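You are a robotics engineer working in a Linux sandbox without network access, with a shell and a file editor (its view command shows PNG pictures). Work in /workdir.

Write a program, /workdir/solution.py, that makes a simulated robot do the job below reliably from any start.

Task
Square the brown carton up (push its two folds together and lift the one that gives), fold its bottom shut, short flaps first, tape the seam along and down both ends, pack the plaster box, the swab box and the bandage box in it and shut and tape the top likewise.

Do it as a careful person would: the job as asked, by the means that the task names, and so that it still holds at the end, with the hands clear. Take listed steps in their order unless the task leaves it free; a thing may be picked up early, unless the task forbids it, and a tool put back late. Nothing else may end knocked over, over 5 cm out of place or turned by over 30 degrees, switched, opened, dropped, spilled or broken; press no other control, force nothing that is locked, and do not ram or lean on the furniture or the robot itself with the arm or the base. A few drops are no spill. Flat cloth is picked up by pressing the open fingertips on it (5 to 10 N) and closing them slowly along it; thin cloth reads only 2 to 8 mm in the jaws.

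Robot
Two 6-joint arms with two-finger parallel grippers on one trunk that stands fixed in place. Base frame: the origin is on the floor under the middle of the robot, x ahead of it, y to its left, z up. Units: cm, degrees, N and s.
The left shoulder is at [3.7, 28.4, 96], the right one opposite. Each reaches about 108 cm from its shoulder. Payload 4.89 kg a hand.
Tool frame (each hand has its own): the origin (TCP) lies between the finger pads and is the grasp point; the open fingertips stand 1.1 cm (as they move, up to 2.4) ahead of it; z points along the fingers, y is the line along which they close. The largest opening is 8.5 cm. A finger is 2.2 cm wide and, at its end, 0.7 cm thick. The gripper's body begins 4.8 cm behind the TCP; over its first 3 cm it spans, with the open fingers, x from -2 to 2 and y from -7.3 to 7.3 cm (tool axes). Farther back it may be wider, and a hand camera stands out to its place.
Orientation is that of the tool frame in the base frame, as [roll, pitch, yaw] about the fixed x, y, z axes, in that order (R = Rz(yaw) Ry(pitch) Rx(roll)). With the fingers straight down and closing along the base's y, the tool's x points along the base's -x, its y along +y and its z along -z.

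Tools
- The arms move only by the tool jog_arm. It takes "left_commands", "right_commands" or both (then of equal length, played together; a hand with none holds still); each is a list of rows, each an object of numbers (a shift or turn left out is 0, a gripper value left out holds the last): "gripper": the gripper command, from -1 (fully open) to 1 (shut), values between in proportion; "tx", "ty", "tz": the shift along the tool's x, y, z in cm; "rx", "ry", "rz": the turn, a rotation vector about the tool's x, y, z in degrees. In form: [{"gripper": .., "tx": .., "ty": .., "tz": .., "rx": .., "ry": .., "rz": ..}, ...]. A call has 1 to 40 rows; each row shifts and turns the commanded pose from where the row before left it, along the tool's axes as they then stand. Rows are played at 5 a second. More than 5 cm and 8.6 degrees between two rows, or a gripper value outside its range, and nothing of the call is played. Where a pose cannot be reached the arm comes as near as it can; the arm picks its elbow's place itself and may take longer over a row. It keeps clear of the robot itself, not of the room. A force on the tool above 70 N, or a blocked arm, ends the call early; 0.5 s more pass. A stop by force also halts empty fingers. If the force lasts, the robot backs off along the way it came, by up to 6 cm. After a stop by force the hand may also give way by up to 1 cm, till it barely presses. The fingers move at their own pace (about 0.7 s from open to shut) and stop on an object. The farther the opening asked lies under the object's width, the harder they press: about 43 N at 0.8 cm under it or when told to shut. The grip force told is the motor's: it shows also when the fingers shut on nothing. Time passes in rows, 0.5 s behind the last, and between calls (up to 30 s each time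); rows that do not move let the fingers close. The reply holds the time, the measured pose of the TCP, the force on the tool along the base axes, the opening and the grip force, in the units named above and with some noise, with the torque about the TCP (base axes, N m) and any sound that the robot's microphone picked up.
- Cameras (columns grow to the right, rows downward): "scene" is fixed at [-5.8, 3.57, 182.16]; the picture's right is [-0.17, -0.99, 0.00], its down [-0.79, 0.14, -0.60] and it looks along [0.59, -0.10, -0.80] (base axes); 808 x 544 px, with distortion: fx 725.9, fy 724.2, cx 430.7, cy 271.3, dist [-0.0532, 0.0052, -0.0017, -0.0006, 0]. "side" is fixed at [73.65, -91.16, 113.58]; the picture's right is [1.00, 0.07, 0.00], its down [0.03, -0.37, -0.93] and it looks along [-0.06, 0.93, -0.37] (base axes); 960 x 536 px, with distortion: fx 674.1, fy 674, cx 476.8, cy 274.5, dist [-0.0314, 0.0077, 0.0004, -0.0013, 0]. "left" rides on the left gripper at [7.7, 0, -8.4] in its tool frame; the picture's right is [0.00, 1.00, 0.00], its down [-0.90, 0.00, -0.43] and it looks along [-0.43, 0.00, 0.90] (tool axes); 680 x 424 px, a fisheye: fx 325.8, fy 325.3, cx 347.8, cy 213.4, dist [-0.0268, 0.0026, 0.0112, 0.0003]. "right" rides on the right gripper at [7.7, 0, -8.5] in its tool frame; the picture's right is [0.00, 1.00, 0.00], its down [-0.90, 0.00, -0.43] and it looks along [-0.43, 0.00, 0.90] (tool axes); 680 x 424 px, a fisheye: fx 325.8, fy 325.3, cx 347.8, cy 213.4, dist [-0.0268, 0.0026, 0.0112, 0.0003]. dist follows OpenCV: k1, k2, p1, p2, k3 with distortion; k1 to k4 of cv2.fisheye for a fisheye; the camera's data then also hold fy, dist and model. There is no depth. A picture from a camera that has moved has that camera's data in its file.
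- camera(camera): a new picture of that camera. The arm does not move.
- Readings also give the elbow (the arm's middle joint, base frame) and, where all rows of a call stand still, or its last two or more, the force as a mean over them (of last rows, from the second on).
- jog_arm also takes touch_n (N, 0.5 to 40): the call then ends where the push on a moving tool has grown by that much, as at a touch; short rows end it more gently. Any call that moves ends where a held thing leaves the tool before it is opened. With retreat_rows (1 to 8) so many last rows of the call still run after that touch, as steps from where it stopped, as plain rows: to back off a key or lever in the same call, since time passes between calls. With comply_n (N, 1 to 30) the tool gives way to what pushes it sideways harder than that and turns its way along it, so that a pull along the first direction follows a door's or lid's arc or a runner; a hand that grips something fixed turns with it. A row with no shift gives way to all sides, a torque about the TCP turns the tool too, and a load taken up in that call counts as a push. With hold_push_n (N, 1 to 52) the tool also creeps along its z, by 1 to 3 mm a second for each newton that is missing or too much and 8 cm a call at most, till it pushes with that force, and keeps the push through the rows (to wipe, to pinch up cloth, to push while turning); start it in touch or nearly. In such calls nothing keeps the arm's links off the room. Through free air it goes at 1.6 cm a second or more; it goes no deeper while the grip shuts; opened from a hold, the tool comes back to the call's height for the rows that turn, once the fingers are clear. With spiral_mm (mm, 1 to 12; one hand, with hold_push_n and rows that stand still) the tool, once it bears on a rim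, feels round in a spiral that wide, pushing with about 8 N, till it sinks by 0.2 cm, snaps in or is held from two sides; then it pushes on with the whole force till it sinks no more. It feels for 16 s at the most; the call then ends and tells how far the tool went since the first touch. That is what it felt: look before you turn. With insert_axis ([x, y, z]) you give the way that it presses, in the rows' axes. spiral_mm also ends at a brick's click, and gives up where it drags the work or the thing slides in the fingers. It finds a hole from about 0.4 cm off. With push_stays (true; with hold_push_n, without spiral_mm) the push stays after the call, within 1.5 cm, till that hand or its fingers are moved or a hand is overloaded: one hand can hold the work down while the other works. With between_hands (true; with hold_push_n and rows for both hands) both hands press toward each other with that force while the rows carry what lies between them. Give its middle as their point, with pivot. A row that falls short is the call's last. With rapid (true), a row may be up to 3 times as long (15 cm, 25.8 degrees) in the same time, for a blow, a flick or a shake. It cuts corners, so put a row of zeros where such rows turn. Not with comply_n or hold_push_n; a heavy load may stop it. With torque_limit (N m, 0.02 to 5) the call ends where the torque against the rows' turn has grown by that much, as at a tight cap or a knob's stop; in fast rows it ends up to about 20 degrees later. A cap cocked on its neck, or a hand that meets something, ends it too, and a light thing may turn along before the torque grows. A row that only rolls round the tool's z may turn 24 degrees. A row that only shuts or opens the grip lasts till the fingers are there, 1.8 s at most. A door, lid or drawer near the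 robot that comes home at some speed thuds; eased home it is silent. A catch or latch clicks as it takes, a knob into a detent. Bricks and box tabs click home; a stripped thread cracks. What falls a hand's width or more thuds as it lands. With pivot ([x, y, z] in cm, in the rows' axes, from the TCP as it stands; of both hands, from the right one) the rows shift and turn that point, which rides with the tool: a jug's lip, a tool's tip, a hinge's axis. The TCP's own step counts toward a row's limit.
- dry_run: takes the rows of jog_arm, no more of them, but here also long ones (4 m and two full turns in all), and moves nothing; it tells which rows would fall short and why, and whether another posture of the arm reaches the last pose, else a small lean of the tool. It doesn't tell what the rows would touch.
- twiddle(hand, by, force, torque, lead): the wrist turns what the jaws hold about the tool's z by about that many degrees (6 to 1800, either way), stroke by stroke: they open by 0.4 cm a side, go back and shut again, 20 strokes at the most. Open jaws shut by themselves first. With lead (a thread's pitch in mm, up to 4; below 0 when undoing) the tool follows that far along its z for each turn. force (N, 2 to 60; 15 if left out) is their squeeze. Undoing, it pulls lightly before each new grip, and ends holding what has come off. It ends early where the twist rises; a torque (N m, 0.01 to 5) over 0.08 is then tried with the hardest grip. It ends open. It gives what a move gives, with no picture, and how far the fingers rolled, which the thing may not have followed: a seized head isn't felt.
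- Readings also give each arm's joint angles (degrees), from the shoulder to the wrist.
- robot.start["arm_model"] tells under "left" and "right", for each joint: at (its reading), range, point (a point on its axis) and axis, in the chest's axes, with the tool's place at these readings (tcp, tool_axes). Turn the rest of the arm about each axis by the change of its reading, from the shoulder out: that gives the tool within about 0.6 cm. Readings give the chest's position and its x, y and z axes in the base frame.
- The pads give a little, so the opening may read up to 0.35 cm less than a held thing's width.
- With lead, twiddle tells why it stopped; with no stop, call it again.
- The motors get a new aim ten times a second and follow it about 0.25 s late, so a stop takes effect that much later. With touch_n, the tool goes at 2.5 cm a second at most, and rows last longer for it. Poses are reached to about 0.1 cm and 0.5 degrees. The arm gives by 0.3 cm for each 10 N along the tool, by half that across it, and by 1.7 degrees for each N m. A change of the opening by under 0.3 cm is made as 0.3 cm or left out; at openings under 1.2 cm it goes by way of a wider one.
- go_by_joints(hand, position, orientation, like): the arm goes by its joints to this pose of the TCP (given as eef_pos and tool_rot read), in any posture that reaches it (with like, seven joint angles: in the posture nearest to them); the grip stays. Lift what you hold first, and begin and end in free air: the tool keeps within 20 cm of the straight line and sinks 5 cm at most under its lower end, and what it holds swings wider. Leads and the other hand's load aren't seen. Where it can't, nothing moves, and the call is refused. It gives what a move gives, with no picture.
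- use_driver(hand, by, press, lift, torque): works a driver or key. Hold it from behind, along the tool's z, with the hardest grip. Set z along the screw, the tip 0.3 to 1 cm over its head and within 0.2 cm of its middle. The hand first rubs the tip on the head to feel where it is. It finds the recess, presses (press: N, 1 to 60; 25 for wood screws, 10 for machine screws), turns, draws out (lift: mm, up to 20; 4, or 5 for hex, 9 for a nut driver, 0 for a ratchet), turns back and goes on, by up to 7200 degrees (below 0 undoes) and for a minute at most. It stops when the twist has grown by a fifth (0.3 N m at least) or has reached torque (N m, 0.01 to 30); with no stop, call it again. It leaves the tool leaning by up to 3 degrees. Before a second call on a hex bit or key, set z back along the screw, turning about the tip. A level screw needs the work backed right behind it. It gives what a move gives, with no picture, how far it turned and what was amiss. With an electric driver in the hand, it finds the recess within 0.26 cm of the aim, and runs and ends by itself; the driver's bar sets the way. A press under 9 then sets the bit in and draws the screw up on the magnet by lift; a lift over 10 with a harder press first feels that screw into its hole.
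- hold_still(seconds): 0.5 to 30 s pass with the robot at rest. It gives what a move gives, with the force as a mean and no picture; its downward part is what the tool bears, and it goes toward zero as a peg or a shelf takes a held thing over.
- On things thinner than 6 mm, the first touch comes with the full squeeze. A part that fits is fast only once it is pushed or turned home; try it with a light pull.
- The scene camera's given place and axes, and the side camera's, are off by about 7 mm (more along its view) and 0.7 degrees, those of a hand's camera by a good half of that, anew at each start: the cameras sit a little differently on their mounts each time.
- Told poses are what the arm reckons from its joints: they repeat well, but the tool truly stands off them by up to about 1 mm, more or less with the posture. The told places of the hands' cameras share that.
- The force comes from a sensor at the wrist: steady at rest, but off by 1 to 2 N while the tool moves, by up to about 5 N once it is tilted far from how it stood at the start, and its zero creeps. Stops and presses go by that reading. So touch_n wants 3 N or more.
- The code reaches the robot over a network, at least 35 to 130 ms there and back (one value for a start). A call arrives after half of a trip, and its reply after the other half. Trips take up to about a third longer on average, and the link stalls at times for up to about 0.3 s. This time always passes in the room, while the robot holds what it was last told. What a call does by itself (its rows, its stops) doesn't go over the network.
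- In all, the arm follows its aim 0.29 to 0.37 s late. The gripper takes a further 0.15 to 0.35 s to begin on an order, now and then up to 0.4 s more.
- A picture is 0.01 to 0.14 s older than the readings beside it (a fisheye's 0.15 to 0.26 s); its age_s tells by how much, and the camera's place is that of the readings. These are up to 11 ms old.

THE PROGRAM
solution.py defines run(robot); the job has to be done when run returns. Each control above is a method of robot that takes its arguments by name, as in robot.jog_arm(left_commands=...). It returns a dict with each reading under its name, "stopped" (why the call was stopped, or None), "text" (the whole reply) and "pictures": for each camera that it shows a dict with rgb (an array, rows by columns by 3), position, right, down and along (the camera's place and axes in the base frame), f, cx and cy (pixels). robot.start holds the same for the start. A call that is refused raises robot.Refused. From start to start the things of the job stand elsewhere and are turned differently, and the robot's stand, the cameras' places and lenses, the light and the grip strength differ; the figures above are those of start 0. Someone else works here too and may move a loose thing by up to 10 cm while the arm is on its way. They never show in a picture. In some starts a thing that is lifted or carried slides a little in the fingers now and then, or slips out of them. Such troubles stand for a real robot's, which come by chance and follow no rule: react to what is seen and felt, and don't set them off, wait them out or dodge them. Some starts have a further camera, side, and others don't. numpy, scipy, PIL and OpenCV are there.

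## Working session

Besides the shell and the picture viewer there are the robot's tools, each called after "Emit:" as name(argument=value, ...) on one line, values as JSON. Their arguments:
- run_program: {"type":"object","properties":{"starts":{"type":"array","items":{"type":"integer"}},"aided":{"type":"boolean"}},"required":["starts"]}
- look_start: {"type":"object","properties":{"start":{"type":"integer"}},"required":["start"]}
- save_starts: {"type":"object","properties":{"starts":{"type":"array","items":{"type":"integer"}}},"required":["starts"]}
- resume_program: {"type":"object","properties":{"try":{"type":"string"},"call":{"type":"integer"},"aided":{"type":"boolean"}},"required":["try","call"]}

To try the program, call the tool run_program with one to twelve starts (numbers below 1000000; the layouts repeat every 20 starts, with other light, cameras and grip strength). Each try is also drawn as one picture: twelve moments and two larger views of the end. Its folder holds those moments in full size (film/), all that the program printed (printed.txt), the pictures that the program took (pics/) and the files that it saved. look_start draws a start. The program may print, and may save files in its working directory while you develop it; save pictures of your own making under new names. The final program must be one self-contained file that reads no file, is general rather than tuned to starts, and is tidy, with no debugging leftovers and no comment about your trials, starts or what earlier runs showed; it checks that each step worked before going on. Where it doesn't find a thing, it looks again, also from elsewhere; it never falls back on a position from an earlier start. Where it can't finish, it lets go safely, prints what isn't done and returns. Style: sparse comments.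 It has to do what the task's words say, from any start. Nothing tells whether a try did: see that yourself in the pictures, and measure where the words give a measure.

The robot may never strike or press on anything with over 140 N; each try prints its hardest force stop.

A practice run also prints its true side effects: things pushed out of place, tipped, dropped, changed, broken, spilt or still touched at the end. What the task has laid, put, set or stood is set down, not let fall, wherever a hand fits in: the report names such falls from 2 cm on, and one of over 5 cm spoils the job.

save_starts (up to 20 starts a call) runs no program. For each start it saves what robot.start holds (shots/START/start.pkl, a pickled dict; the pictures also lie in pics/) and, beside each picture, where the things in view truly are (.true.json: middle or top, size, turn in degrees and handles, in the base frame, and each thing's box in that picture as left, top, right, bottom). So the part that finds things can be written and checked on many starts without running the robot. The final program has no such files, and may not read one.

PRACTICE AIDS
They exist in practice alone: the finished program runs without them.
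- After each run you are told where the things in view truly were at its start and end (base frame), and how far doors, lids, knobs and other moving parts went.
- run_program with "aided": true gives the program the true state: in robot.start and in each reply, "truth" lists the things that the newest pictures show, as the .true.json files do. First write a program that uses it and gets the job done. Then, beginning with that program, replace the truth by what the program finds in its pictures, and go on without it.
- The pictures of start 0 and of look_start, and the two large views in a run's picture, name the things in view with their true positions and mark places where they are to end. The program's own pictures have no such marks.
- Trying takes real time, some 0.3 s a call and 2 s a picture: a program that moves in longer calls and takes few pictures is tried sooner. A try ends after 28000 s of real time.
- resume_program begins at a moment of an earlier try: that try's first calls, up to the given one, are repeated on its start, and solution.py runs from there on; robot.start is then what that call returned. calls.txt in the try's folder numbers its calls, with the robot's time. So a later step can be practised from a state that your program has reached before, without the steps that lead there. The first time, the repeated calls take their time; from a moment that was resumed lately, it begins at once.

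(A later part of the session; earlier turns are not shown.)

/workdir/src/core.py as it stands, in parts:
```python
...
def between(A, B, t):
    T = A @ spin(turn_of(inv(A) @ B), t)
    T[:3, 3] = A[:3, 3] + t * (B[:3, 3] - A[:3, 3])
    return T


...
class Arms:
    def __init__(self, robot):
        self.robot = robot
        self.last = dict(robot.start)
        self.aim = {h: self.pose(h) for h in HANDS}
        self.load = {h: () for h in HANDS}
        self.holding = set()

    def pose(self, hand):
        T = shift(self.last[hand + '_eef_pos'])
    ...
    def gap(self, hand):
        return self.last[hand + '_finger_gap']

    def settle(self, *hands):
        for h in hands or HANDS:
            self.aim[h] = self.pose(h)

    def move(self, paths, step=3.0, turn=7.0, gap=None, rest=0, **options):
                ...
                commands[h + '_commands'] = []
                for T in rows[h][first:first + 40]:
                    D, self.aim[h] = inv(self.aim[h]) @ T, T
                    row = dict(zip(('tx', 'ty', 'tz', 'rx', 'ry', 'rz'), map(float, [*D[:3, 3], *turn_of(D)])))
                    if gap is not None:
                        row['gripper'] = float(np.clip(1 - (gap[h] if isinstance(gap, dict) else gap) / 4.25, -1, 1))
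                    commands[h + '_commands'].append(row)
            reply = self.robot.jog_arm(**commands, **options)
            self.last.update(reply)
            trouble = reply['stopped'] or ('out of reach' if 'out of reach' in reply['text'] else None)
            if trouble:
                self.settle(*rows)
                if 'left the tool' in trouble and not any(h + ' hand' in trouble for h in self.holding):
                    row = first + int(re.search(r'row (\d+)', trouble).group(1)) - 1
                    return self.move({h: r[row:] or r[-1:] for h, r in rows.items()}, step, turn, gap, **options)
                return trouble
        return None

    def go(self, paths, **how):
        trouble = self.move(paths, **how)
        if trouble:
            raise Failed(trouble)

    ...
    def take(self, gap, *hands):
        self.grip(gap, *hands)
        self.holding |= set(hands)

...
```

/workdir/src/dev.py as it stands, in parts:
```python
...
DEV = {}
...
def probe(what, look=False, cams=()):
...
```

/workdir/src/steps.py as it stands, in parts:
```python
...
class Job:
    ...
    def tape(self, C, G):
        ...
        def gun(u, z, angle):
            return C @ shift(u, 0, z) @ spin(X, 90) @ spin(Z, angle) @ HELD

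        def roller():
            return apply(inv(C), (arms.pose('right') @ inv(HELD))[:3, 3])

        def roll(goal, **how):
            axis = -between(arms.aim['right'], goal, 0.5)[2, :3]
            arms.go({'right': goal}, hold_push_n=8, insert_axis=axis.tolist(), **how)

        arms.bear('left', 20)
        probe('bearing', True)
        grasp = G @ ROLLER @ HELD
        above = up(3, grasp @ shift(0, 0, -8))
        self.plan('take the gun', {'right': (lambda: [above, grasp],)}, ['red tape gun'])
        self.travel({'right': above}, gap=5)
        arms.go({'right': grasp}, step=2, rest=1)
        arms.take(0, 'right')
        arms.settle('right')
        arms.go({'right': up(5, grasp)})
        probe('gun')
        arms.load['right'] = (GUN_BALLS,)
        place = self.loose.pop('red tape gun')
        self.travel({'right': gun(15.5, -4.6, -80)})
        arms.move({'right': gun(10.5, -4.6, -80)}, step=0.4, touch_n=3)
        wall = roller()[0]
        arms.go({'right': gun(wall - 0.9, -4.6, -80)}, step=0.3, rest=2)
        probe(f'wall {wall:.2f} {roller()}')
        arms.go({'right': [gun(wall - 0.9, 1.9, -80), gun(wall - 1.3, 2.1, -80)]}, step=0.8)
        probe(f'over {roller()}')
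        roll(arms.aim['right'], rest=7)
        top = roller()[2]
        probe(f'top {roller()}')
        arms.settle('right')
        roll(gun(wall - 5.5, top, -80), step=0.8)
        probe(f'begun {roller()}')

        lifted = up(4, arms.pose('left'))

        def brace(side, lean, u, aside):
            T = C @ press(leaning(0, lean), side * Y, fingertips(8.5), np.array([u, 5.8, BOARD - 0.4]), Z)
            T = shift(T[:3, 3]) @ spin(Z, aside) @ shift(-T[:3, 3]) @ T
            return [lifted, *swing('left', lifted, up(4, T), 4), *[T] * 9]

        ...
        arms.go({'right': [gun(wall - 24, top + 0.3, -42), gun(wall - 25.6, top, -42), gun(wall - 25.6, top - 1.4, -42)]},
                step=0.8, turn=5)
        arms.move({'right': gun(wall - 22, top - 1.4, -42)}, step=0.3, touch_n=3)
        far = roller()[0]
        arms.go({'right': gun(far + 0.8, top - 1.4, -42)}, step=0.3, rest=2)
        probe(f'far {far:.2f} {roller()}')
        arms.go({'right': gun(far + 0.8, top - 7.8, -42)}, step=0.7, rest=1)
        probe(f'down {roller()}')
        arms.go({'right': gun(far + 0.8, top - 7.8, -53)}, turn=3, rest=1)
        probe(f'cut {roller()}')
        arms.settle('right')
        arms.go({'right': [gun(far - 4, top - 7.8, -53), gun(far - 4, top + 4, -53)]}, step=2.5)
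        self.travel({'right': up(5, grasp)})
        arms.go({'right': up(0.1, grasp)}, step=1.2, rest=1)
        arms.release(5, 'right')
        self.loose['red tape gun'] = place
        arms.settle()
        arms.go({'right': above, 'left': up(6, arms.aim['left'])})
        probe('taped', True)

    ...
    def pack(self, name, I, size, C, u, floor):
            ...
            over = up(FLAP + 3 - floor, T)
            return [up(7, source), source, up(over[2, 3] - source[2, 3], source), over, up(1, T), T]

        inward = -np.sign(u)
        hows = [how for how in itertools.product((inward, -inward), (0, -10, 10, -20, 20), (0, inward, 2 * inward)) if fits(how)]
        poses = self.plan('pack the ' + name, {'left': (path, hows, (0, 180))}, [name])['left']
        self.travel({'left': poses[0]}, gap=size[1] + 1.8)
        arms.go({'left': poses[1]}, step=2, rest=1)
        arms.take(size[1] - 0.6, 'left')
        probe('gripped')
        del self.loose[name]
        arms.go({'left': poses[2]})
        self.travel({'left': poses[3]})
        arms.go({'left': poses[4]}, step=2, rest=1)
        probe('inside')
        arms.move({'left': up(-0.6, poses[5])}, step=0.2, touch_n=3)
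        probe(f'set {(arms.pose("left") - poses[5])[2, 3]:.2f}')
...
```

```bash
cd /workdir; cat src/dev.py src/t1.py src/t2.py src/t3.py; cat mk.sh; ls dev src runs
```

```text
np.set_printoptions(precision=2, suppress=True, linewidth=200)
DEV = {}


def note(*a):
    print(*a)


def truth(rep):
    t = rep['truth']
    return {x['name']: x for x in (t.get('things', t) if isinstance(t, dict) else t)}


def probe(what, look=False, cams=()):
    job = DEV['job']; a = job.arms; W = inv(DEV['W']); R = W[:3, :3]
    print(f"[{what}] t={a.last['time']}", a.last.get('stopped') or '', [l for l in a.last['text'].split('\n') if 'sound' in l or 'heard' in l])
    for h in HANDS:
        print('   ', h[0], apply(W, a.pose(h)[:3, 3]), 'e', R @ (a.pose(h) - a.aim[h])[:3, 3], 'F', np.round(R @ a.force(h), 1), 'T', R @ a.last[h + '_ft_torque'], 'g', a.gap(h), np.round(np.delete(a.last[h + '_joint angles'], 2)).astype(int))
    T = {}
    for c in ([DEV['cam']] if look else []) + list(cams):
        T.update(truth(a.robot.camera(camera=c)))
    if T:
        print('    STATE', ' '.join(sorted(f"{n[13:].replace(' flap', '').replace(' bottom', 'B').replace(' top', 'T').replace(' wall', 'W')}={t['now']:.0f}" for n, t in T.items() if 'now' in t)))
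        for n in ('brown carton', 'red tape gun'):
            if n in T: print('    ', n, apply(W, T[n]['centre']), 'yaw', round(wrap(T[n]['yaw'] - yaw_of(DEV['W'])), 1), 'tilt', T[n]['tilt'])
    return T


def setup(robot, T0=None):
    job = DEV['job'] = Job(robot)
    T = T0 or truth(robot.start)
    c = T['brown carton']
    F = DEV['W'] = flat(*c['centre'][:2], 72, c['yaw'])
    DEV['cam'] = 'side'
    job.fixed += [block(F @ shift(0, 11, -36), (160, 50, 72)), block(F @ shift(0, 42, 50), (300, 20, 300)),
                  block(F @ shift(7.5, 13.8, 0) @ spin(X, -24) @ shift(0, 2, 14.5), (46, 4, 29))]
    for n in ('plaster box', 'swab box', 'bandage box', 'red tape gun'):
        if n in T: job.loose[n] = block(flat(*T[n]['centre'], T[n]['yaw']), T[n]['size'])
    return job, F, T


def where(guess, T=None):
    """truth: middle of the walls, level frame"""
    T = T or truth(DEV['job'].arms.robot.camera(camera=DEV['cam'])) if 'fake' not in DEV else {}
    names = ('brown carton left wall', 'brown carton right wall')
    if not all(n in T for n in names):
        note('no truth for carton')
        return guess
    a, b = (np.array(T[n]['centre']) for n in names)
    yaw = yaw_of(guess) + wrap(np.degrees(np.arctan2(*(b - a)[1::-1])) - yaw_of(guess), 180)
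    K = flat(*(a + b) / 2, yaw)
    D = inv(guess) @ K
    note('carton off by', D[:3, 3], round(yaw_of(D), 1))
    if norm(D[:3, 3]) > 5: raise Failed('carton astray')
    K[2, 3] = guess[2, 3]
    return K


def resumed(robot, layout=13):
    return setup(robot, LAY[layout])


def state():
    return {n[13:].replace(' flap', '').replace(' bottom', 'B').replace(' top', 'T').replace(' wall', 'W'): t['now']
            for n, t in truth(DEV['job'].arms.robot.camera(camera=DEV['cam'])).items() if 'now' in t}


def brief(what):
    a = DEV['job'].arms; W = inv(DEV['W']); T = truth(a.robot.camera(camera=DEV['cam']))
    s = {n[13:].replace(' flap', '').replace(' bottom', 'B').replace(' top', 'T').replace(' wall', 'W'): round(t['now']) for n, t in T.items() if 'now' in t}
    c = T['brown carton']
    print(what, 'FL', np.round(W[:3, :3] @ a.force('left'), 1), 'FR', np.round(W[:3, :3] @ a.force('right'), 1), ' '.join(f'{k}={v}' for k, v in sorted(s.items()) if v and k != 'backW' and k != 'rightW'), np.round(apply(W, c['centre']), 1), round(wrap(c['yaw'] - yaw_of(DEV['W']))))


def run(robot, du=None, dv=-2, dyaw=0):
    job, F, T = setup(robot)
    job.loose['carton'] = block(F @ shift(7.5, 0, .6), (37, 24.6, 1.2))
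    job.square(F)
    P = F @ flat(DEV.get('du', 0), DEV.get('dv', -2), 0, DEV.get('dyaw', 0))
    job.quarter_turn(where(F @ shift(0, 0, SHORT / 2 + BOARD)), TALL, P)
    job.loose['carton'] = block(up(TALL, P), (23, 16, 2 * TALL))
    probe('stood', True)
    G = flat(*T['red tape gun']['centre'], T['red tape gun']['yaw'])
    job.shut(up(DEEP / 2, where(up(TALL, P))))
    job.tape(up(DEEP / 2, where(up(TALL, P))), G)
    job.quarter_turn(where(up(TALL, P)), SHORT / 2 + BOARD, P)
    job.loose['carton'] = block(P @ shift(0, -FLAP / 2, 7.85), (23, DEEP + FLAP, 15.7))
    probe('lying', True)
    job.quarter_turn(where(up(SHORT / 2 + BOARD, P)), DEEP / 2 + BOARD, P)
    job.loose['carton'] = block(up(8.7, P), (23, 16, 17.4))
    probe('upright', True)
    job.splay(up(DEEP / 2, where(up(DEEP / 2 + BOARD, P))))
    job.park('right', P)
    floor = BOARD - DEEP
    for name, u, z in (('plaster box', -5, floor), ('swab box', 5.2, floor), ('bandage box', -5, floor + 3.2)):
        t = T[name]
        job.pack(name, flat(*t['centre'], t['yaw']), t['size'], up(DEEP / 2, where(up(DEEP / 2 + BOARD, P))), u, z)
    job.shut(up(DEEP / 2, where(up(DEEP / 2 + BOARD, P))), 20)
    job.tape(up(DEEP / 2, where(up(DEEP / 2 + BOARD, P))), G)


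def run(robot):
    job, F, T = resumed(robot)
    P = F @ flat(0, -2, 0, 0)
    job.loose['carton'] = block(up(8.7, P), (23, 16, 17.4))
    G = flat(*T['red tape gun']['centre'], T['red tape gun']['yaw'])
    job.arms.aim['left'] = up(-0.75, job.arms.aim['left'])
    job.tape(up(DEEP / 2, where(up(TALL, P))), G)
    job.quarter_turn(where(up(TALL, P)), SHORT / 2 + BOARD, P)
    job.loose['carton'] = block(P @ shift(0, -FLAP / 2, 7.85), (23, DEEP + FLAP, 15.7))
    probe('lying', True)
    job.quarter_turn(where(up(SHORT / 2 + BOARD, P)), DEEP / 2 + BOARD, P)
    job.loose['carton'] = block(up(8.7, P), (23, 16, 17.4))
    probe('upright', True)
    job.splay(up(DEEP / 2, where(up(DEEP / 2 + BOARD, P))))
    job.park('right', P)
    floor = BOARD - DEEP
    for name, u, z in (('plaster box', -5, floor), ('swab box', 5.2, floor), ('bandage box', -5, floor + 3.2)):
        t = T[name]
        job.pack(name, flat(*t['centre'], t['yaw']), t['size'], up(DEEP / 2, where(up(DEEP / 2 + BOARD, P))), u, z)
    job.shut(up(DEEP / 2, where(up(DEEP / 2 + BOARD, P))), 20)
    job.tape(up(DEEP / 2, where(up(DEEP / 2 + BOARD, P))), G)


ROLLER = shift(14.2, -5.05, 0)
HELD = inv(ROLLER) @ tool((sin(30), 0, -cos(30)), -X, (-6, -1.71, 0.2))


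def gun_at(C, u, z, th):
    return C @ shift(u, 0, z) @ spin(X, 90) @ spin(Z, th) @ HELD


def run(robot):
    job, F, T = setup(robot, LAY[13])
    a = job.arms
    C = flat(64.4, -12.1, 89.1, -50.3)
    DEV['W'] = C
    def left(u, z, lean=35):
        return C @ tool((sin(lean), 0, -cos(lean)), -X, (u, 0, z), (-1.1, 0, tip(8.5)))
    def pr(w, look=True):
        probe(w, look)
        print('    roller', apply(inv(C), (a.pose('right') @ inv(HELD))[:3, 3]))
    def push(path, way, n=8, **how):
        axis = a.aim['right'][:3, :3].T @ C[:3, :3] @ way
        print(a.move({'right': path}, hold_push_n=n, insert_axis=[float(x) for x in axis], **how))
    balls = np.array([(0, 0, 1.5, 1.6), (0, 0, -1.5, 1.6), (-4, 3, 0, 3), (-10.75, 6, 0, 5.8), (-19, 3.3, 0, 2.2), (-23, 3.3, 0, 2.2), (-27.5, 3.3, 0, 2.2)])
    balls[:, :3] = apply(inv(HELD), balls[:, :3])
    a.load['right'] = (balls,)
    def brace(u, lean, az, z=0.1):
        back = spin(Z, az)[:3, :3] @ Y
        return C @ tool(-sin(lean) * back - cos(lean) * Z, back, (u, 5.7, z), (1.1, 0, tip(8.5)))
    a.go({'right': gun_at(C, -11, 1.45, -42)}, rest=1)
    pr('leaned', False)
    a.go({'right': [gun_at(C, u, z, -42) for u, z in ((-12, 1.4), (-12.7, 1.0), (-12.7, 0.3))]}, step=0.5, rest=1)
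    pr('round', False)
    a.go({'right': gun_at(C, -11.3, 0.2, -42)}, step=0.4, rest=2)
    pr('wall', False)
    a.go({'right': gun_at(C, -11.3, -5.5, -42)}, step=0.5, rest=3)
    pr('down', False)
    for th in (-52, -60, -68):
        a.go({'right': gun_at(C, -11.5, -5.5, th)}, turn=3, rest=2)
        pr(f'cut {th}', False)
    a.settle('right')
    a.go({'right': gun_at(C, -16, -5.5, -68)}, step=0.6, rest=3)
    pr('off 1', False)
    a.go({'right': [gun_at(C, -17, 6, -68), shift(C[:3, 1] * -12) @ gun_at(C, 0, 8, -68), shift(C[:3, 1] * -12) @ gun_at(C, 20, 6, -68)]}, rest=3)
    pr('off 2')
    robot.camera(camera='scene')
#!/bin/bash
cd /workdir; cat $(for n in "$@"; do echo src/$n.py; done) > solution.py
dev:
arm.py
base0.py
cam.py
crop.py
e1.py
e2.py
e3.py
e4.py
fake.py
kin.py
mont.py
ortho.py
pick.py
show.sh
sim.py
steps_old.py
steps_pinch.py
why.py

runs:
002_start7
003_start2
004_start2
005_start2
006_start2
007_start2
008_start2
009_start2
010_start13
011_start13
012_start13
013_start13
014_start13
015_start13
016_start13
017_start13
018_start13
019_start13
020_start13
021_start13
022_start13
023_start13
024_start13
025_start13
026_start13
027_start13
028_start13
029_start13
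030_start13
031_start13
032_start13
033_start13
034_start13
035_start13

src:
core.py
dev.py
lay.py
steps.py
t1.py
t2.py
t3.py
```

```bash
cd /workdir; cat runs/035_start13/printed.txt | cut -c1-220 | head -120; cat runs/035_start13/calls.txt | cut -c1-150 | sed -n 50,130p
```

```text
carton off by [ 1.24 -0.65  0.1 ] -0.2
[bearing] t=106.4  []
    l [-3.55 -2.53 18.85] e [0. 0. 0.] F [ 1.1  0.1 20.5] T [-0.35  0.03 -0.1 ] g 8.68 [ 26  33 110 186  76 -14]
    r [  5.49 -11.07  24.86] e [-0.01  0.01 -0.01] F [2.  1.4 1.4] T [-0.25  0.21  0.14] g 0.0 [ -3  10 119 148  59 -39]
    STATE backB=89 backW=91 frontB=90 frontT=1 leftB=90 leftT=-0 leftW=89 rightB=90 rightT=-0 rightW=89
     brown carton [  0.99 -10.32  12.4 ] yaw 0.0 tilt 90
     red tape gun [40.52  4.03  2.9 ] yaw 90.0 tilt 0
plan take the gun 1.0 {'right': (), 'left': None}
[gun] t=116.3  []
    l [-3.54 -2.51 18.81] e [ 0.01  0.02 -0.04] F [ 0.6 -0.1 20.2] T [-0.39  0.04 -0.03] g 8.68 [ 26  33 110 186  76 -14]
    r [42.24 -1.96  8.07] e [ 0.01  0.01 -0.03] F [ 0.8  0.6 -3.3] T [-0.45  0.01  0.02] g 2.21 [-13  57  66 139  66 -54]
[wall 12.49 [12.32  0.   -4.67]] t=126.7  []
    l [-3.56 -2.51 18.8 ] e [-0.01  0.02 -0.05] F [-0.1  0.1 20.4] T [-0.4   0.03  0.  ] g 8.68 [ 26  33 110 186  76 -14]
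    r [12.77 -2.94 32.89] e [ 0.16 -0.05 -0.08] F [ 7.6  0.1 -2.6] T [-0.14 -0.78  0.13] g 2.21 [ -3  20 114 188  55 144]
[over [11.08  0.02  2.03]] t=129.4  ['heard: rip']
    l [-3.56 -2.5  18.8 ] e [-0.01  0.03 -0.05] F [-0.1  0.4 20.1] T [-0.38  0.04  0.04] g 8.68 [ 26  33 110 186  76 -14]
    r [12.26 -2.96 39.6 ] e [ 0.05 -0.07 -0.07] F [ 2.5  0.6 -2.9] T [-0.16  0.35  0.25] g 2.21 [ -3  14 110 176  54 145]
[top [11.31  0.03  1.19]] t=131.7  ['heard: rip']
    l [-3.56 -2.5  18.78] e [-0.01  0.03 -0.07] F [-0.   0.4 19.9] T [-0.4   0.05  0.01] g 8.68 [ 26  33 110 186  76 -14]
    r [12.23 -2.98 38.76] e [ 0.02 -0.1  -0.91] F [3.7 1.2 1.3] T [-0.21 -0.09  0.13] g 2.21 [ -3  14 111 178  54 145]
[begun [ 6.97 -0.    1.41]] t=133.7  ['heard: rip']
    l [-3.57 -2.51 18.78] e [-0.02  0.02 -0.07] F [ 0.6  0.2 19. ] T [-0.37  0.01  0.04] g 8.68 [ 26  33 110 186  76 -14]
    r [ 8.03 -2.81 38.98] e [0.02 0.06 0.22] F [2.3 0.7 4.6] T [-0.19  0.08  0.14] g 2.21 [  1  12 114 179  57 147]
plan hold the carton from behind 0.31 {'left': (1, 45, -5, 10), 'right': ()}
[braced] t=142.2  []
    l [-3.74  3.19 18.88] e [0. 0. 0.] F [-4.4 -2.5 17.7] T [0.21 0.08 0.1 ] g 8.55 [  13   42   72   94   49 -119]
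    r [ 7.97 -2.82 39.03] e [-0.04  0.05  0.27] F [ 1.8  0.8 -3.6] T [-0.07  0.3   0.18] g 2.21 [  1  12 114 179  57 147]
[edge [-10.57  -0.1    1.33]] t=148.3  ['heard: rip, snap, rip, rip, rip']
    l [-3.73  3.2  18.88] e [0.01 0.01 0.  ] F [-3.9 -2.2 17.2] T [0.19 0.06 0.13] g 8.55 [  13   42   72   94   49 -119]
    r [-18.55  -2.79  36.71] e [ 0.18 -0.   -0.04] F [3.  0.6 4.4] T [-0.22 -0.32  0.22] g 2.21 [ 39  13 122 201 102 145]
[far -12.62 [-12.36   0.05  -0.35]] t=154.7  ['heard: rip']
    l [-3.68  3.2  18.86] e [ 0.06  0.01 -0.02] F [-1.9 -2.1 17.1] T [0.2  0.07 0.23] g 8.55 [  13   42   72   94   49 -119]
    r [-23.6   -2.82  32.99] e [-0.24 -0.05 -0.04] F [-4.4  1.  -2.3] T [-0.07  1.27  0.07] g 2.21 [ 48  22 121 211 114 138]
[down [-12.3   -0.03  -6.73]] t=157.7  ['heard: rip']
    l [-3.67  3.2  18.86] e [ 0.07  0.01 -0.02] F [-1.6 -2.2 16.8] T [0.2  0.07 0.23] g 8.55 [  13   42   72   94   49 -119]
    r [-23.56  -2.86  26.58] e [-0.2  -0.08 -0.05] F [-3.8  1.1 -0.9] T [-0.25  1.32  0.1 ] g 2.21 [ 48  31 122 221 114 138]
[cut [-12.65   0.07  -6.48]] t=159.5  []
    l [-3.54  3.13 18.83] e [ 0.2  -0.06 -0.05] F [ 2.8 -3.1 18.1] T [ 0.18 -0.1   0.54] g 8.61 [  13   42   73   95   48 -118]
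    r [-20.56  -2.88  28.94] e [-0.48 -0.09  0.17] F [-10.5   2.2   3. ] T [-0.16  1.33  0.13] g 2.24 [ 41  24 125 214 103 146]
[taped] t=175.8  []
    l [-3.74  3.1  24.14] e [-0.16 -0.11 -0.69] F [-1.6 -1.1  0.1] T [ 0.15 -0.13  0.19] g 8.51 [  14   39   69   88   49 -119]
    r [42.29 -6.03 13.  ] e [ 0.06 -0.06 -0.03] F [1.5 0.4 0.6] T [-0.06  0.21  0.06] g 5.05 [-16  49  72 137  64 -57]
    STATE backB=90 backW=92 frontB=90 frontT=-0 leftB=90 leftT=-0 leftW=88 rightB=90 rightT=-0 rightW=88
     brown carton [  1.41 -10.04  12.4 ] yaw 1.0 tilt 90
     red tape gun [40.31  4.1   2.9 ] yaw 90.0 tilt 0
carton off by [ 1.52 -0.37  0.1 ] 0.5
plan turn the carton over 1.0 {'left': (45, 55, 0), 'right': (38, 20, 25)}
push 0 -0.03635749031262844
push 0.22303016645139173 3.3555956089765795
push 0.3706835973630233 7.527338807240936
[turned] t=194.3  []
    l [-13.53  -1.51   8.6 ] e [-0.27  0.08  0.05] F [-8.7 -0.1  1.5] T [ 0.06 -0.02 -0.12] g 5.08 [ 10  42 124 197  42  -6]
    r [13.64 -2.61  9.13] e [0.14 0.09 0.11] F [9.1 2.5 1.3] T [-0.28 -0.06  0.1 ] g 0.0 [  -4   46   80  106   52 -122]
[lying] t=196.1  []
    l [-16.16  -1.49  12.52] e [-0.03  0.09 -0.03] F [-1.1  0.6  1. ] T [0.04 0.04 0.04] g 5.05 [  8  34 129 192  42  -8]
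    r [16.29 -2.57 13.06] e [-0.08  0.12  0.04] F [1.3 1.6 1.1] T [-0.23  0.01  0.09] g 0.0 [  -6   45   75   98   53 -124]
    STATE backB=90 backT=1 backW=92 frontB=90 frontT=-0 leftB=90 leftT=-0 leftW=88 rightB=90 rightT=-0 rightW=88
     brown carton [-0.21 -1.63 15.5 ] yaw 0.0 tilt 180
     red tape gun [40.31  4.1   2.9 ] yaw 90.0 tilt 0
carton off by [-0.   0.3  0. ] 0.0
plan turn the carton over 0.88 {'left': (35, 55, 0), 'right': (38, 20, 25)}
push 0 0.7071067811865474
push 0.2065087381958545 4.4547727214752495
push 0.32973601105196004 7.5306872196367305
[turned] t=213.6  []
    l [-13.25  -1.39   6.16] e [-0.12 -0.02  0.  ] F [-6.9  1.4  1. ] T [0.02 0.22 0.1 ] g 5.05 [ 11  40 120 177  45 -15]
    r [13.79 -2.73  6.39] e [ 0.24 -0.03  0.07] F [8.  1.1 2.4] T [-0.2   0.06  0.08] g 0.0 [  -4   48   80  107   53 -122]
[upright] t=215.3  []
    l [-15.93  -1.35  10.13] e [ 0.03  0.01 -0.03] F [-1.7 -0.   0.7] T [ 0.08 -0.07  0.13] g 5.05 [  9  33 124 173  44 -18]
    r [16.32 -2.74 10.28] e [-0.06 -0.05 -0.04] F [1.8 1.1 0.9] T [-0.16  0.07  0.07] g 0.0 [  -6   47   75  100   53 -124]
    STATE backB=90 backT=1 backW=92 frontB=90 frontT=-0 leftB=90 leftT=-0 leftW=88 rightB=90 rightT=-0 rightW=88
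     brown carton [0.07 5.44 5.  ] yaw -1.0 tilt 90
     red tape gun [40.31  4.1   2.9 ] yaw 90.0 tilt 0
carton off by [ 0.04 -0.23 -0.15] -1.3
plan open the flaps out 1.0 {'left': (1, 30, 0), 'right': (1, 30, 0)}
[splayed] t=231.6  []
    l [-0.79  4.58 23.16] e [-0.05  0.03  0.01] F [-0.9  0.1 -0.2] T [ 0.   -0.1   0.02] g 0.0 [ 22  30  92 151  78 -21]
    r [ 0.88 -9.04 23.21] e [ 0.07 -0.03  0.06] F [1.1 0.6 0.3] T [-0.09  0.09 -0.02] g 0.0 [   5   24   88   93   67 -133]
    STATE backB=90 backT=-17 backW=92 frontB=90 frontT=-16 leftB=90 leftT=-0 leftW=88 rightB=90 rightT=-0 rightW=88
     brown carton [0.57 5.52 5.  ] yaw -5.0 tilt 90
carton off by [ 0.11 -0.16 -0.15] -5.3
plan pack the plaster box 1.0 {'left': ((np.int64(1), 0, np.int64(1)), 180), 'right': None}
[gripped] t=243.2  []
    l [-26.47  -6.92   3.3 ] e [-0.02  0.01  0.08] F [-0.8 -0.2  3. ] T [ 0.01 -0.03  0.03] g 5.41 [ 29  27 124 151  90 -16]
    r [27.1  -9.91 29.86] e [ 0.1   0.09 -0.14] F [0.5 0.2 1.3] T [-0.08  0.03 -0.01] g 0.0 [-10  28  74 103  72 -54]
Traceback (most recent call last):
  File "solution.py", line 774, in run
    job.pack(name, flat(*t['centre'], t['yaw']), t['size'], up(DEEP / 2, where(up(DEEP / 2 + BOARD, P))), u, z)
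    ~~~~~~~~^^^^^^^^^^^^^^^^^^^^^^^^^^^^^^^^^^^^^^^^^^^^^^^^^^^^^^^^^^^^^^^^^^^^^^^^^^^^^^^^^^^^^^^^^^^^^^^^^^^
  File "solution.py", line 667, in pack
    self.travel({'left': poses[3]})
    ~~~~~~~~~~~^^^^^^^^^^^^^^^^^^^^
  File "solution.py", line 391, in travel
    self.arms.travel(goals, self.blocks(), **how)
    ~~~~~~~~~~~~~~~~^^^^^^^^^^^^^^^^^^^^^^^^^^^^^
  File "solution.py", line 339, in travel
    self.go({h: [p[k] for k in moved or [0]] for h, p in paths.items()}, step=step, turn=8.3, gap=gap, rest=1)
    ~~~~~~~^^^^^^^^^^^^^^^^^^^^^^^^^^^^^^^^^^^^^^^^^^^^^^^^^^^^^^^^^^^^^^^^^^^^^^^^^^^^^^^^^^^^^^^^^^^^^^^^^^^
  File "solution.py", line 275, in go
    raise Failed(trouble)
<run_path>.Failed: stopped in row 16 (left hand): the held thing left the tool; the commanded pose is now the measured one
50 101.3 s jog_arm
51 102.6 s jog_arm
52 102.7 s camera
53 104.2 s jog_arm
54 104.3 s camera
55 104.4 s camera
56 106.4 s jog_arm
57 106.5 s camera
58 110.7 s jog_arm
59 112.8 s jog_arm
60 115.1 s jog_arm
61 116.3 s jog_arm
62 122.2 s jog_arm
63 124.9 s jog_arm
64 126.7 s jog_arm
65 129.4 s jog_arm
66 131.7 s jog_arm
67 133.7 s jog_arm
68 135.3 s jog_arm
69 138.5 s jog_arm
70 140.2 s jog_arm
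71 142.2 s jog_arm
72 148.3 s jog_arm
73 151.4 s jog_arm
74 153.2 s jog_arm
75 154.7 s jog_arm
76 157.7 s jog_arm
77 159.5 s jog_arm
78 161.6 s jog_arm
79 170.0 s jog_arm
80 171.9 s jog_arm
81 174.3 s jog_arm
82 175.8 s jog_arm
83 175.9 s camera
84 176.1 s camera
85 180.7 s jog_arm
86 181.8 s jog_arm
87 183.4 s jog_arm
88 184.7 s jog_arm
89 186.0 s jog_arm
90 192.0 s jog_arm
91 194.3 s jog_arm
92 196.1 s jog_arm
93 196.2 s camera
94 196.3 s camera
95 201.3 s jog_arm
96 202.5 s jog_arm
97 204.0 s jog_arm
98 205.4 s jog_arm
99 206.7 s jog_arm
100 211.4 s jog_arm
101 213.6 s jog_arm
102 215.3 s jog_arm
103 215.4 s camera
104 215.5 s camera
105 221.2 s jog_arm
106 225.4 s jog_arm
107 229.5 s jog_arm
108 231.6 s jog_arm
109 231.7 s camera
110 235.1 s jog_arm
111 235.2 s camera
112 239.4 s jog_arm
113 241.1 s jog_arm
114 243.2 s jog_arm
115 245.4 s jog_arm
116 249.0 s jog_arm
```

```bash
cd /workdir; ls runs/035_start13 runs/035_start13/pics runs/035_start13/film; cat dev/pick.py dev/show.sh dev/sim.py dev/fake.py dev/cam.py
```

```text
runs/035_start13:
calls.txt
film
film.png
pics
printed.txt
solution.py

runs/035_start13/film:
00_104s.png
01_111s.png
02_129s.png
03_138s.png
04_148s.png
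05_158s.png
06_181s.png
07_192s.png
08_202s.png
09_214s.png
10_239s.png
11_249s.png

runs/035_start13/pics:
071_side.json
071_side.png
072_side.json
072_side.png
074_side.json
074_side.png
107_side.json
107_side.png
108_side.json
108_side.png
119_side.json
119_side.png
120_side.json
120_side.png
131_side.json
131_side.png
132_side.json
132_side.png
138_side.json
138_side.png
140_side.json
140_side.png
"""python3 dev/pick.py RUN 'n1_cam n2_cam' x0 y0 x1 y1 scale cols"""
import sys,glob,cv2,numpy as np,os
r=glob.glob(f'/workdir/runs/{sys.argv[1]}*')[0]; x0,y0,x1,y1=map(int,sys.argv[3:7]); s=float(sys.argv[7]); cols=int(sys.argv[8])
if os.path.exists('/workdir/v/a.png'): os.remove('/workdir/v/a.png')
ims=[]
for n in sys.argv[2].split():
    im=cv2.resize(cv2.imread(f'{r}/pics/{n}.png')[y0:y1,x0:x1],None,fx=s,fy=s,interpolation=cv2.INTER_CUBIC); cv2.putText(im,n,(3,12),0,.45,(0,255,255),1); ims.append(im)
while len(ims)%cols: ims.append(ims[0]*0)
cv2.imwrite('/workdir/v/a.png',np.vstack([np.hstack(ims[i:i+cols]) for i in range(0,len(ims),cols)]))
#!/bin/bash
# dev/show.sh RUN from-pattern to-pattern
sed -n "/$2/,/$3/p" /workdir/runs/$1*/printed.txt | sed -E 's/ T \[[^]]*\]//; s/ \[ *-?[0-9]+( +-?[0-9]+){5}\]//; s/ +/ /g; s/\[ /[/g' | cut -c1-200
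import sys; sys.path.insert(0,'/workdir/dev')
from fake import *
src=''.join(open(f'/workdir/src/{n}.py').read() for n in sys.argv[1].split(','))
g={}; exec(compile(src,'sol','exec'),g); g['probe']=lambda *a,**k:{}
import os; g['DEV']['fake']=1
g['DEV'].update({k:float(v) for k,v in (p.split('=') for p in os.environ.get('P','').split())})
for i in map(int,sys.argv[2:]) if len(sys.argv)>2 else range(20):
    out=[]; V=len(sys.argv)==3; g['note']=lambda *a:out.append(' '.join(map(str,a)).replace("'left': ",'').replace("'right': ",'')) if a[0]=='route' or a[0]=='plan' and (V or a[2]<.5) else None
    r=Fake(i)
    try: g['run'](r)
    except g['Failed'] as e: out.append('FAILED '+str(e))
    if not r.rows: print(i,out); continue
    P={h:g['Posture'](h,r.log[h]) for h in r.log}; job=g['DEV']['job']
    print(i,'rows',r.rows,'ease',*[f'{P[h].ease.min():.2f}@{P[h].ease.argmin()}' for h in P],'room',*[f"{P[h].room(job.fixed).min():.1f}" for h in P],'apart %.1f@%d'%(P['left'].apart(P['right']).min(),P['left'].apart(P['right']).argmin()),'|',' | '.join(o if V else o.split('{')[0].replace('plan ','') for o in out))
    if V:
        for h in P:
            q=P[h].q; k=np.where(np.abs(np.diff(q,axis=0)).max(1)>14)[0]; print(h,'jumps',[(int(j),q[j].round().astype(int).tolist()) for j in k[:6]],'roll',q[:,5].min().round(),q[:,5].max().round())
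            k=np.where(np.abs(q[:,5])>175)[0]
            if len(k): print(k[0],q[k[0]-30:k[0]+10:4].round())
"""kinematic stand-in for the robot: follows rows exactly"""
import pickle,numpy as np,sys
from scipy.spatial.transform import Rotation as Rot
sys.path.insert(0,'/workdir/dev')
from arm import layouts
LAY=layouts()
for i,T in enumerate(LAY):
    if 'red tape gun' not in T:
        c=T['brown carton']; a=np.radians(-45); p=np.array(c['centre'][:2])+41*np.array([np.cos(a),np.sin(a)])+5*np.array([-np.sin(a),np.cos(a)])
        T['red tape gun']={'name':'red tape gun','centre':[*p,74.9],'yaw':45,'size':[30.7,12.5,5.8]}
class Fake:
    class Refused(Exception): pass
    def __init__(s,i):
        s.start=pickle.load(open(f'/workdir/shots/{i}/start.pkl','rb')); s.start['truth']=list(LAY[i].values()); s.now={k:v for k,v in s.start.items() if k!='pictures'}; s.rows=0; s.log={'left':[],'right':[]}
    def jog_arm(s,left_commands=None,right_commands=None,**kw):
        for h,rows in(('left',left_commands),('right',right_commands)):
            p=np.array(s.now[h+'_eef_pos'],float); R=Rot.from_euler('xyz',s.now[h+'_tool_rot'],degrees=True)
            for r in rows or [{}]*len(left_commands or right_commands):
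                t=[r.get(k,0) for k in('tx','ty','tz')]; w=[r.get(k,0) for k in('rx','ry','rz')]
                assert np.linalg.norm(t)<=5 and np.linalg.norm(w)<=8.6
                p=p+R.apply(t); R=R*Rot.from_rotvec(w,degrees=True); T=np.eye(4); T[:3,:3]=R.as_matrix(); T[:3,3]=p; s.log[h].append(T)
            s.now[h+'_eef_pos']=p; s.now[h+'_tool_rot']=R.as_euler('xyz',degrees=True)
        if 'touch_n' in kw:
            for h,rows in(('left',left_commands),('right',right_commands)):
                if rows:
                    k=min(len(rows)-1,5); T=s.log[h][-k-1]; s.now[h+'_eef_pos']=T[:3,3]
        s.rows+=len(left_commands or right_commands); s.now.update(stopped=None,text='')
        return dict(s.now)
    def camera(s,camera): return dict(s.now)
import numpy as np, cv2, json, pickle
def load(png):
    d=json.load(open(png.replace('.png','.json')))
    d={k:(np.array(v) if isinstance(v,list) else v) for k,v in d.items()}
    d['rgb']=cv2.imread(png)[:,:,::-1].copy()
    return d
def project(c,P):
    P=np.asarray(P,float); Q=P-c['position']
    x=Q@c['right'];y=Q@c['down'];z=Q@c['along']
    k=c.get('dist')
    if c.get('model')=='fisheye':
        r=np.hypot(x,y)+1e-9; t=np.arctan2(r,z); t2=t*t
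        td=t*(1+t2*(k[0]+t2*(k[1]+t2*(k[2]+t2*k[3]))))
        u,v=x/r*td,y/r*td
    else:
        a,b=x/z,y/z; r2=a*a+b*b
        if k is None: k=np.zeros(5)
        g=1+r2*(k[0]+r2*(k[1]+r2*k[4]))
        u=a*g+2*k[2]*a*b+k[3]*(r2+2*a*a); v=b*g+k[2]*(r2+2*b*b)+2*k[3]*a*b
    return np.stack([c['f']*u+c['cx'],c.get('fy',c['f'])*v+c['cy']],-1)
def ray(c,uv):
    uv=np.asarray(uv,float)
    u=(uv[...,0]-c['cx'])/c['f']; v=(uv[...,1]-c['cy'])/c.get('fy',c['f'])
    k=c.get('dist')
    if c.get('model')=='fisheye':
        td=np.hypot(u,v)+1e-9; t=td.copy()
        for _ in range(10):
            t2=t*t; t=td/(1+t2*(k[0]+t2*(k[1]+t2*(k[2]+t2*k[3]))))
        s=np.sin(t)/td; x,y,z=u*s,v*s,np.cos(t)
    else:
        a,b=u.copy(),v.copy()
        for _ in range(10):
            r2=a*a+b*b; g=1+r2*(k[0]+r2*(k[1]+r2*k[4]))
            a,b=(u-2*k[2]*a*b-k[3]*(r2+2*a*a))/g,(v-k[2]*(r2+2*b*b)-2*k[3]*a*b)/g
        x,y,z=a,b,np.ones_like(a)
    d=x[...,None]*c['right']+y[...,None]*c['down']+z[...,None]*c['along']
    return d/np.linalg.norm(d,axis=-1,keepdims=True)
def onz(c,uv,z):
    d=ray(c,uv); return c['position']+d*((z-c['position'][2])/d[...,2])[...,None]
def plane(c,o,ex,ey,w,h,s):
    u,v=np.meshgrid(np.arange(int(w*s))/s,np.arange(int(h*s))/s)
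    P=np.asarray(o)+u[...,None]*np.asarray(ex)+v[...,None]*np.asarray(ey)
    uv=project(c,P).astype(np.float32)
    return cv2.remap(c['rgb'],uv[...,0],uv[...,1],cv2.INTER_CUBIC)
```

```bash
cd /workdir; python3 -c "
import cv2,numpy as np
ims=[cv2.imread('runs/035_start13/film/'+n) for n in ('02_129s.png','03_138s.png','04_148s.png','05_158s.png','06_181s.png','07_192s.png')]
print(ims[0].shape)
ims=[cv2.resize(i,None,fx=.8,fy=.8) for i in ims]
cv2.imwrite('v/a.png',np.vstack([np.hstack(ims[:2]),np.hstack(ims[2:4]),np.hstack(ims[4:])]))"
```

```text
(400, 640, 3)
```

View /workdir/v/a.png

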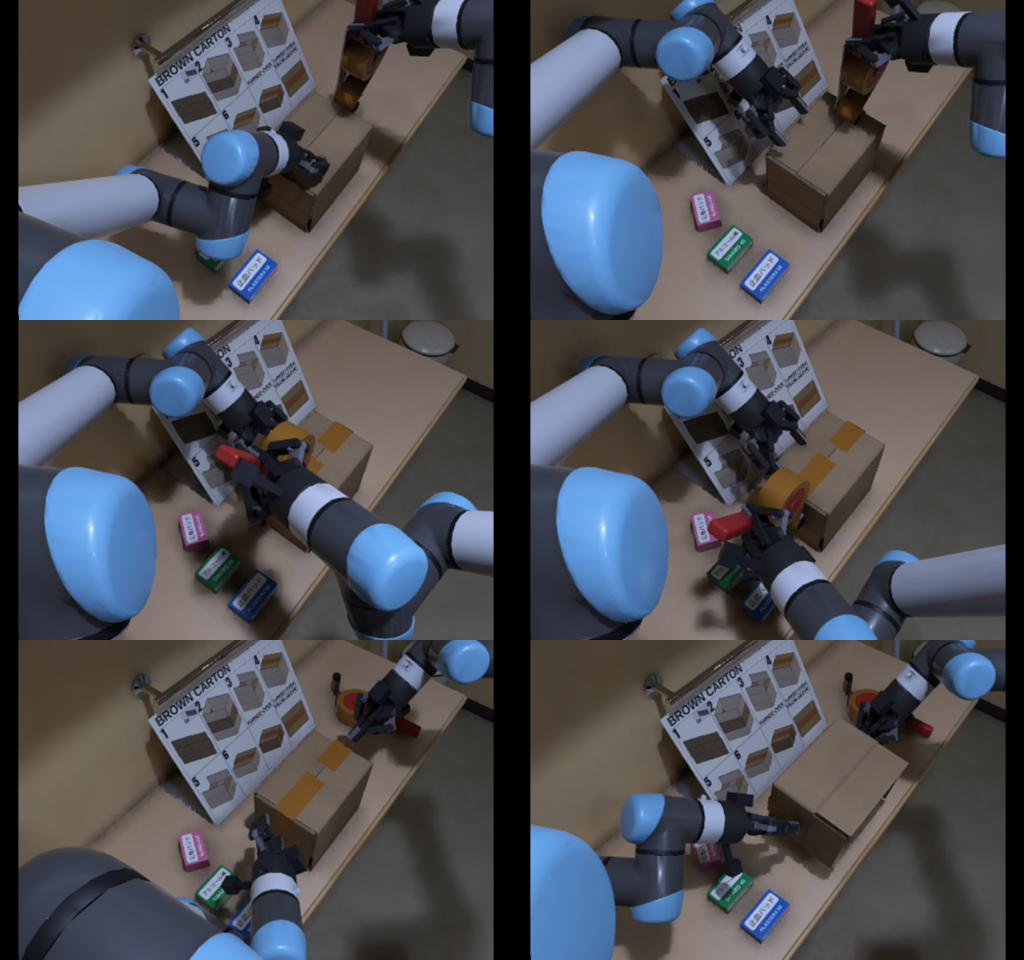

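```bash
cd /workdir; cut -c1-200 runs/026_start13/printed.txt | grep -v '^    l' | head -50; sed -n '/^def run/,$p' runs/025_start13/solution.py | tail -22; grep -h "heard" runs/02[45]_start13/printed.txt
```

```text
[leaned] t=187.0  []
    r [-23.9   -0.21  17.39] e [-0.12 -0.01 -0.06] F [-0.1  0.2  3.5] T [-0.23 -0.08  0.09] g 2.21 [ 46  22 118 207 118 140]
    roller [-11.36  -0.07   1.2 ]
[round] t=189.3  []
    r [-25.63  -0.13  16.16] e [-0.15  0.07 -0.14] F [ 1.7  0.5 -2.6] T [-0.15  0.5   0.19] g 2.21 [ 48  24 118 207 119 141]
    roller [-13.28  -0.04  -0.17]
[wall] t=191.3  ['heard: rip']
    r [-24.37  -0.14  16.08] e [-0.3   0.06 -0.12] F [-3.3  1.4 -1.7] T [-0.23  1.23  0.07] g 2.21 [ 46  23 119 208 117 142]
    roller [-12.4   -0.01  -0.53]
[down] t=195.0  ['heard: rip']
    r [-24.42  -0.2   10.41] e [-0.34  0.   -0.09] F [-2.2  0.6 -1.7] T [-0.2   1.19  0.18] g 2.21 [ 47  30 120 216 117 142]
    roller [-12.4   -0.08  -6.17]
[cut -52] t=197.0  ['heard: snap']
    r [-21.76  -0.19  12.41] e [-0.45  0.01 -0.06] F [-7.3  0.9  0.9] T [-0.14  1.09  0.01] g 2.21 [ 41  24 122 210 108 149]
    roller [-12.83  -0.11  -6.02]
[cut -60] t=198.7  []
    r [-19.3   -0.3   13.82] e [-0.59 -0.1   0.16] F [-11.5   0.4   7.1] T [-0.2   1.42  0.2 ] g 2.24 [ 35  19 124 206  99 154]
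    roller [-13.16  -0.01  -5.71]
[cut -68] t=200.5  []
    r [-16.72  -0.3   14.94] e [-0.75 -0.1   0.46] F [-15.5   0.5  13.9] T [-0.06  1.61  0.2 ] g 2.28 [ 30  16 125 203  90 159]
    roller [-13.46   0.11  -5.27]
[off 1] t=203.2  []
    r [-19.77  -0.03  13.52] e [ 0.7   0.17 -0.96] F [ 1.7  0.6 -2.2] T [-0.21  0.42  0.17] g 2.24 [ 36  19 123 204  99 157]
    roller [-14.55  -0.14  -6.28]
[off 2] t=208.2  []
    r [ 15.72 -12.25  26.3 ] e [ 0.19 -0.05  0.32] F [ 0.9  0.7 -2.7] T [-0.19  0.38  0.06] g 2.21 [-19  -3 123 174  52 128]
    STATE backB=90 backT=2 backW=91 frontB=90 frontT=-0 leftB=90 leftT=-0 leftW=89 rightB=90 rightW=89
     brown carton [ 0.88 -7.23 -4.7 ] yaw 1.3 tilt 90
     red tape gun [ 20.06 -11.84  20.9 ] yaw 3.3 tilt 91
    roller [ 20.92 -12.38   6.5 ]
        print('    roller', apply(inv(C), (a.pose('right') @ inv(HELD))[:3, 3]))
    def push(path, way, n=8, **how):
        axis = a.aim['right'][:3, :3].T @ C[:3, :3] @ way
        print(a.move({'right': path}, hold_push_n=n, insert_axis=[float(x) for x in axis], **how))
    balls = np.array([(0, 0, 1.5, 1.6), (0, 0, -1.5, 1.6), (-4, 3, 0, 3), (-10.75, 6, 0, 5.8), (-19, 3.3, 0, 2.2), (-23, 3.3, 0, 2.2), (-27.5, 3.3, 0, 2.2)])
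    balls[:, :3] = apply(inv(HELD), balls[:, :3])
    a.load['right'] = (balls,)
    def brace(u, lean, az, z=0.1):
        back = spin(Z, az)[:3, :3] @ Y
        return C @ tool(-sin(lean) * back - cos(lean) * Z, back, (u, 5.7, z), (1.1, 0, tip(8.5)))
    a.go({'right': [gun_at(C, u, z, -70) for u, z in ((-12, 1.3), (-12.7, 0.8), (-12.8, 0))]}, step=0.5, rest=1)
    pr('round', False)
    a.go({'right': gun_at(C, -11.6, -0.2, -70)}, step=0.4, rest=2)
    pr('wall', False)
    a.go({'right': gun_at(C, -11.6, -4, -70)}, step=0.5, rest=3)
    pr('down')
    a.settle('right')
    a.go({'right': gun_at(C, -14, -4, -70)}, step=0.4, rest=3)
    pr('off 1', False)
    a.go({'right': gun_at(C, -19, -4, -70)}, step=0.6, rest=3)
    pr('off 2')
    robot.camera(camera='scene')
[wall] t=168.5  ['heard: rip']
[top] t=174.1  ['heard: rip']
[edge] t=185.1  ['heard: rip, rip, rip, rip']
[down] t=190.9  ['heard: rip, rip']
[down] t=192.5  ['heard: snap, rip, snap']
```

```bash
cd /workdir; python3 - <<'E'
import re
s=open('src/core.py').read()
s=s.replace("""            self.last.update(reply)
            trouble""","""            self.last.update(reply)
            self.heard += re.findall(r'\\w+', ''.join(re.findall(r'heard: (.*)', reply['text'])))
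            trouble""")
s=s.replace("        self.holding = set()\n","        self.holding = set()\n        self.heard = []\n")
open('src/core.py','w').write(s)
s=open('src/dev.py').read()
s=s.replace("""[l for l in a.last['text'].split('\\n') if 'sound' in l or 'heard' in l])""","""' '.join(a.heard[DEV.get('nh', 0):])); DEV['nh'] = len(a.heard)""")
s=s.replace("""'T', R @ a.last[h + '_ft_torque'], 'g', a.gap(h), np.round(np.delete(a.last[h + '_joint angles'], 2)).astype(int))""","""'T', R @ a.last[h + '_ft_torque'], 'g', a.gap(h))""")
open('src/dev.py','w').write(s)
s=open('src/steps.py').read()
s=s.replace("""        roll(gun(wall - 5.5, top, -80), step=0.8)
""","""        roll(gun(wall - 5.5, top, -80), step=0.8, push_stays=True)
""")
s=s.replace("""        arms.settle('right')
        roll(gun(wall - 23.6, top, -55), step=1)
        probe(f'edge {roller()}')
""","""        arms.settle('right')
        roll([arms.aim['right']] * 3 + [gun(wall - 23.6, top, -55)], step=0.8)
        probe(f'edge {roller()}')
""")
s=s.replace("between(arms.aim['right'], goal, 0.5)[2, :3]","between(arms.aim['right'], np.reshape(goal, (-1, 4, 4))[-1], 0.5)[2, :3]")
s=s.replace("""        arms.go({'right': gun(far + 0.8, top - 7.8, -53)}, turn=3, rest=1)
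        probe(f'cut {roller()}')
        arms.settle('right')
        arms.go({'right': [gun(far - 4, top - 7.8, -53), gun(far - 4, top + 4, -53)]}, step=2.5)
""","""        for angle in (-47, -52, -57):
            arms.go({'right': gun(far + 0.8, top - 7.8, angle)}, turn=3, rest=1)
            probe(f'cut {angle} {roller()}', True)
            if 'snap' in arms.last['text']:
                break
        arms.settle('right')
        arms.go({'right': gun(far - 2, top - 7.8, angle)}, step=1, rest=1)
        probe('off')
        arms.go({'right': [gun(far - 4, top - 7.8, -53), gun(far - 4, top + 4, -53)]}, step=2.5)
        probe('away')
""")
s=s.replace("arms.take(size[1] - 0.6, 'left')","arms.take(size[1] - 0.9, 'left')")
open('src/steps.py','w').write(s)
E
./mk.sh core steps dev lay t2; python3 -m pyflakes solution.py 2>/dev/null | head; head -c 600 src/lay.py
```

```text
LAY=[{'brown carton': {'centre': [72.1, -14.2, 72.2], 'yaw': -45.0, 'size': [22.0, 9.6, 0.4]}, 'plaster box': {'centre': [44.4, -0.7, 73.6], 'yaw': 177.0, 'size': [9.5, 5.5, 3.2]}, 'swab box': {'centre': [53.0, 6.9, 73.9], 'yaw': -32.0, 'size': [8.5, 5.5, 3.8]}, 'bandage box': {'centre': [67.6, 12.2, 73.8], 'yaw': -40.0, 'size': [8.0, 5.2, 3.6]}}, {'brown carton': {'centre': [52.7, -5.6, 72.2], 'yaw': -51.0, 'size': [22.0, 9.6, 0.4]}, 'plaster box': {'centre': [29.4, 8.2, 73.6], 'yaw': 31.0, 'size': [9.5, 5.5, 3.2]}, 'swab box': {'centre': [42.2, 13.5, 73.9], 'yaw': 50.0, 'size': [8.5, 5.5, 3
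```

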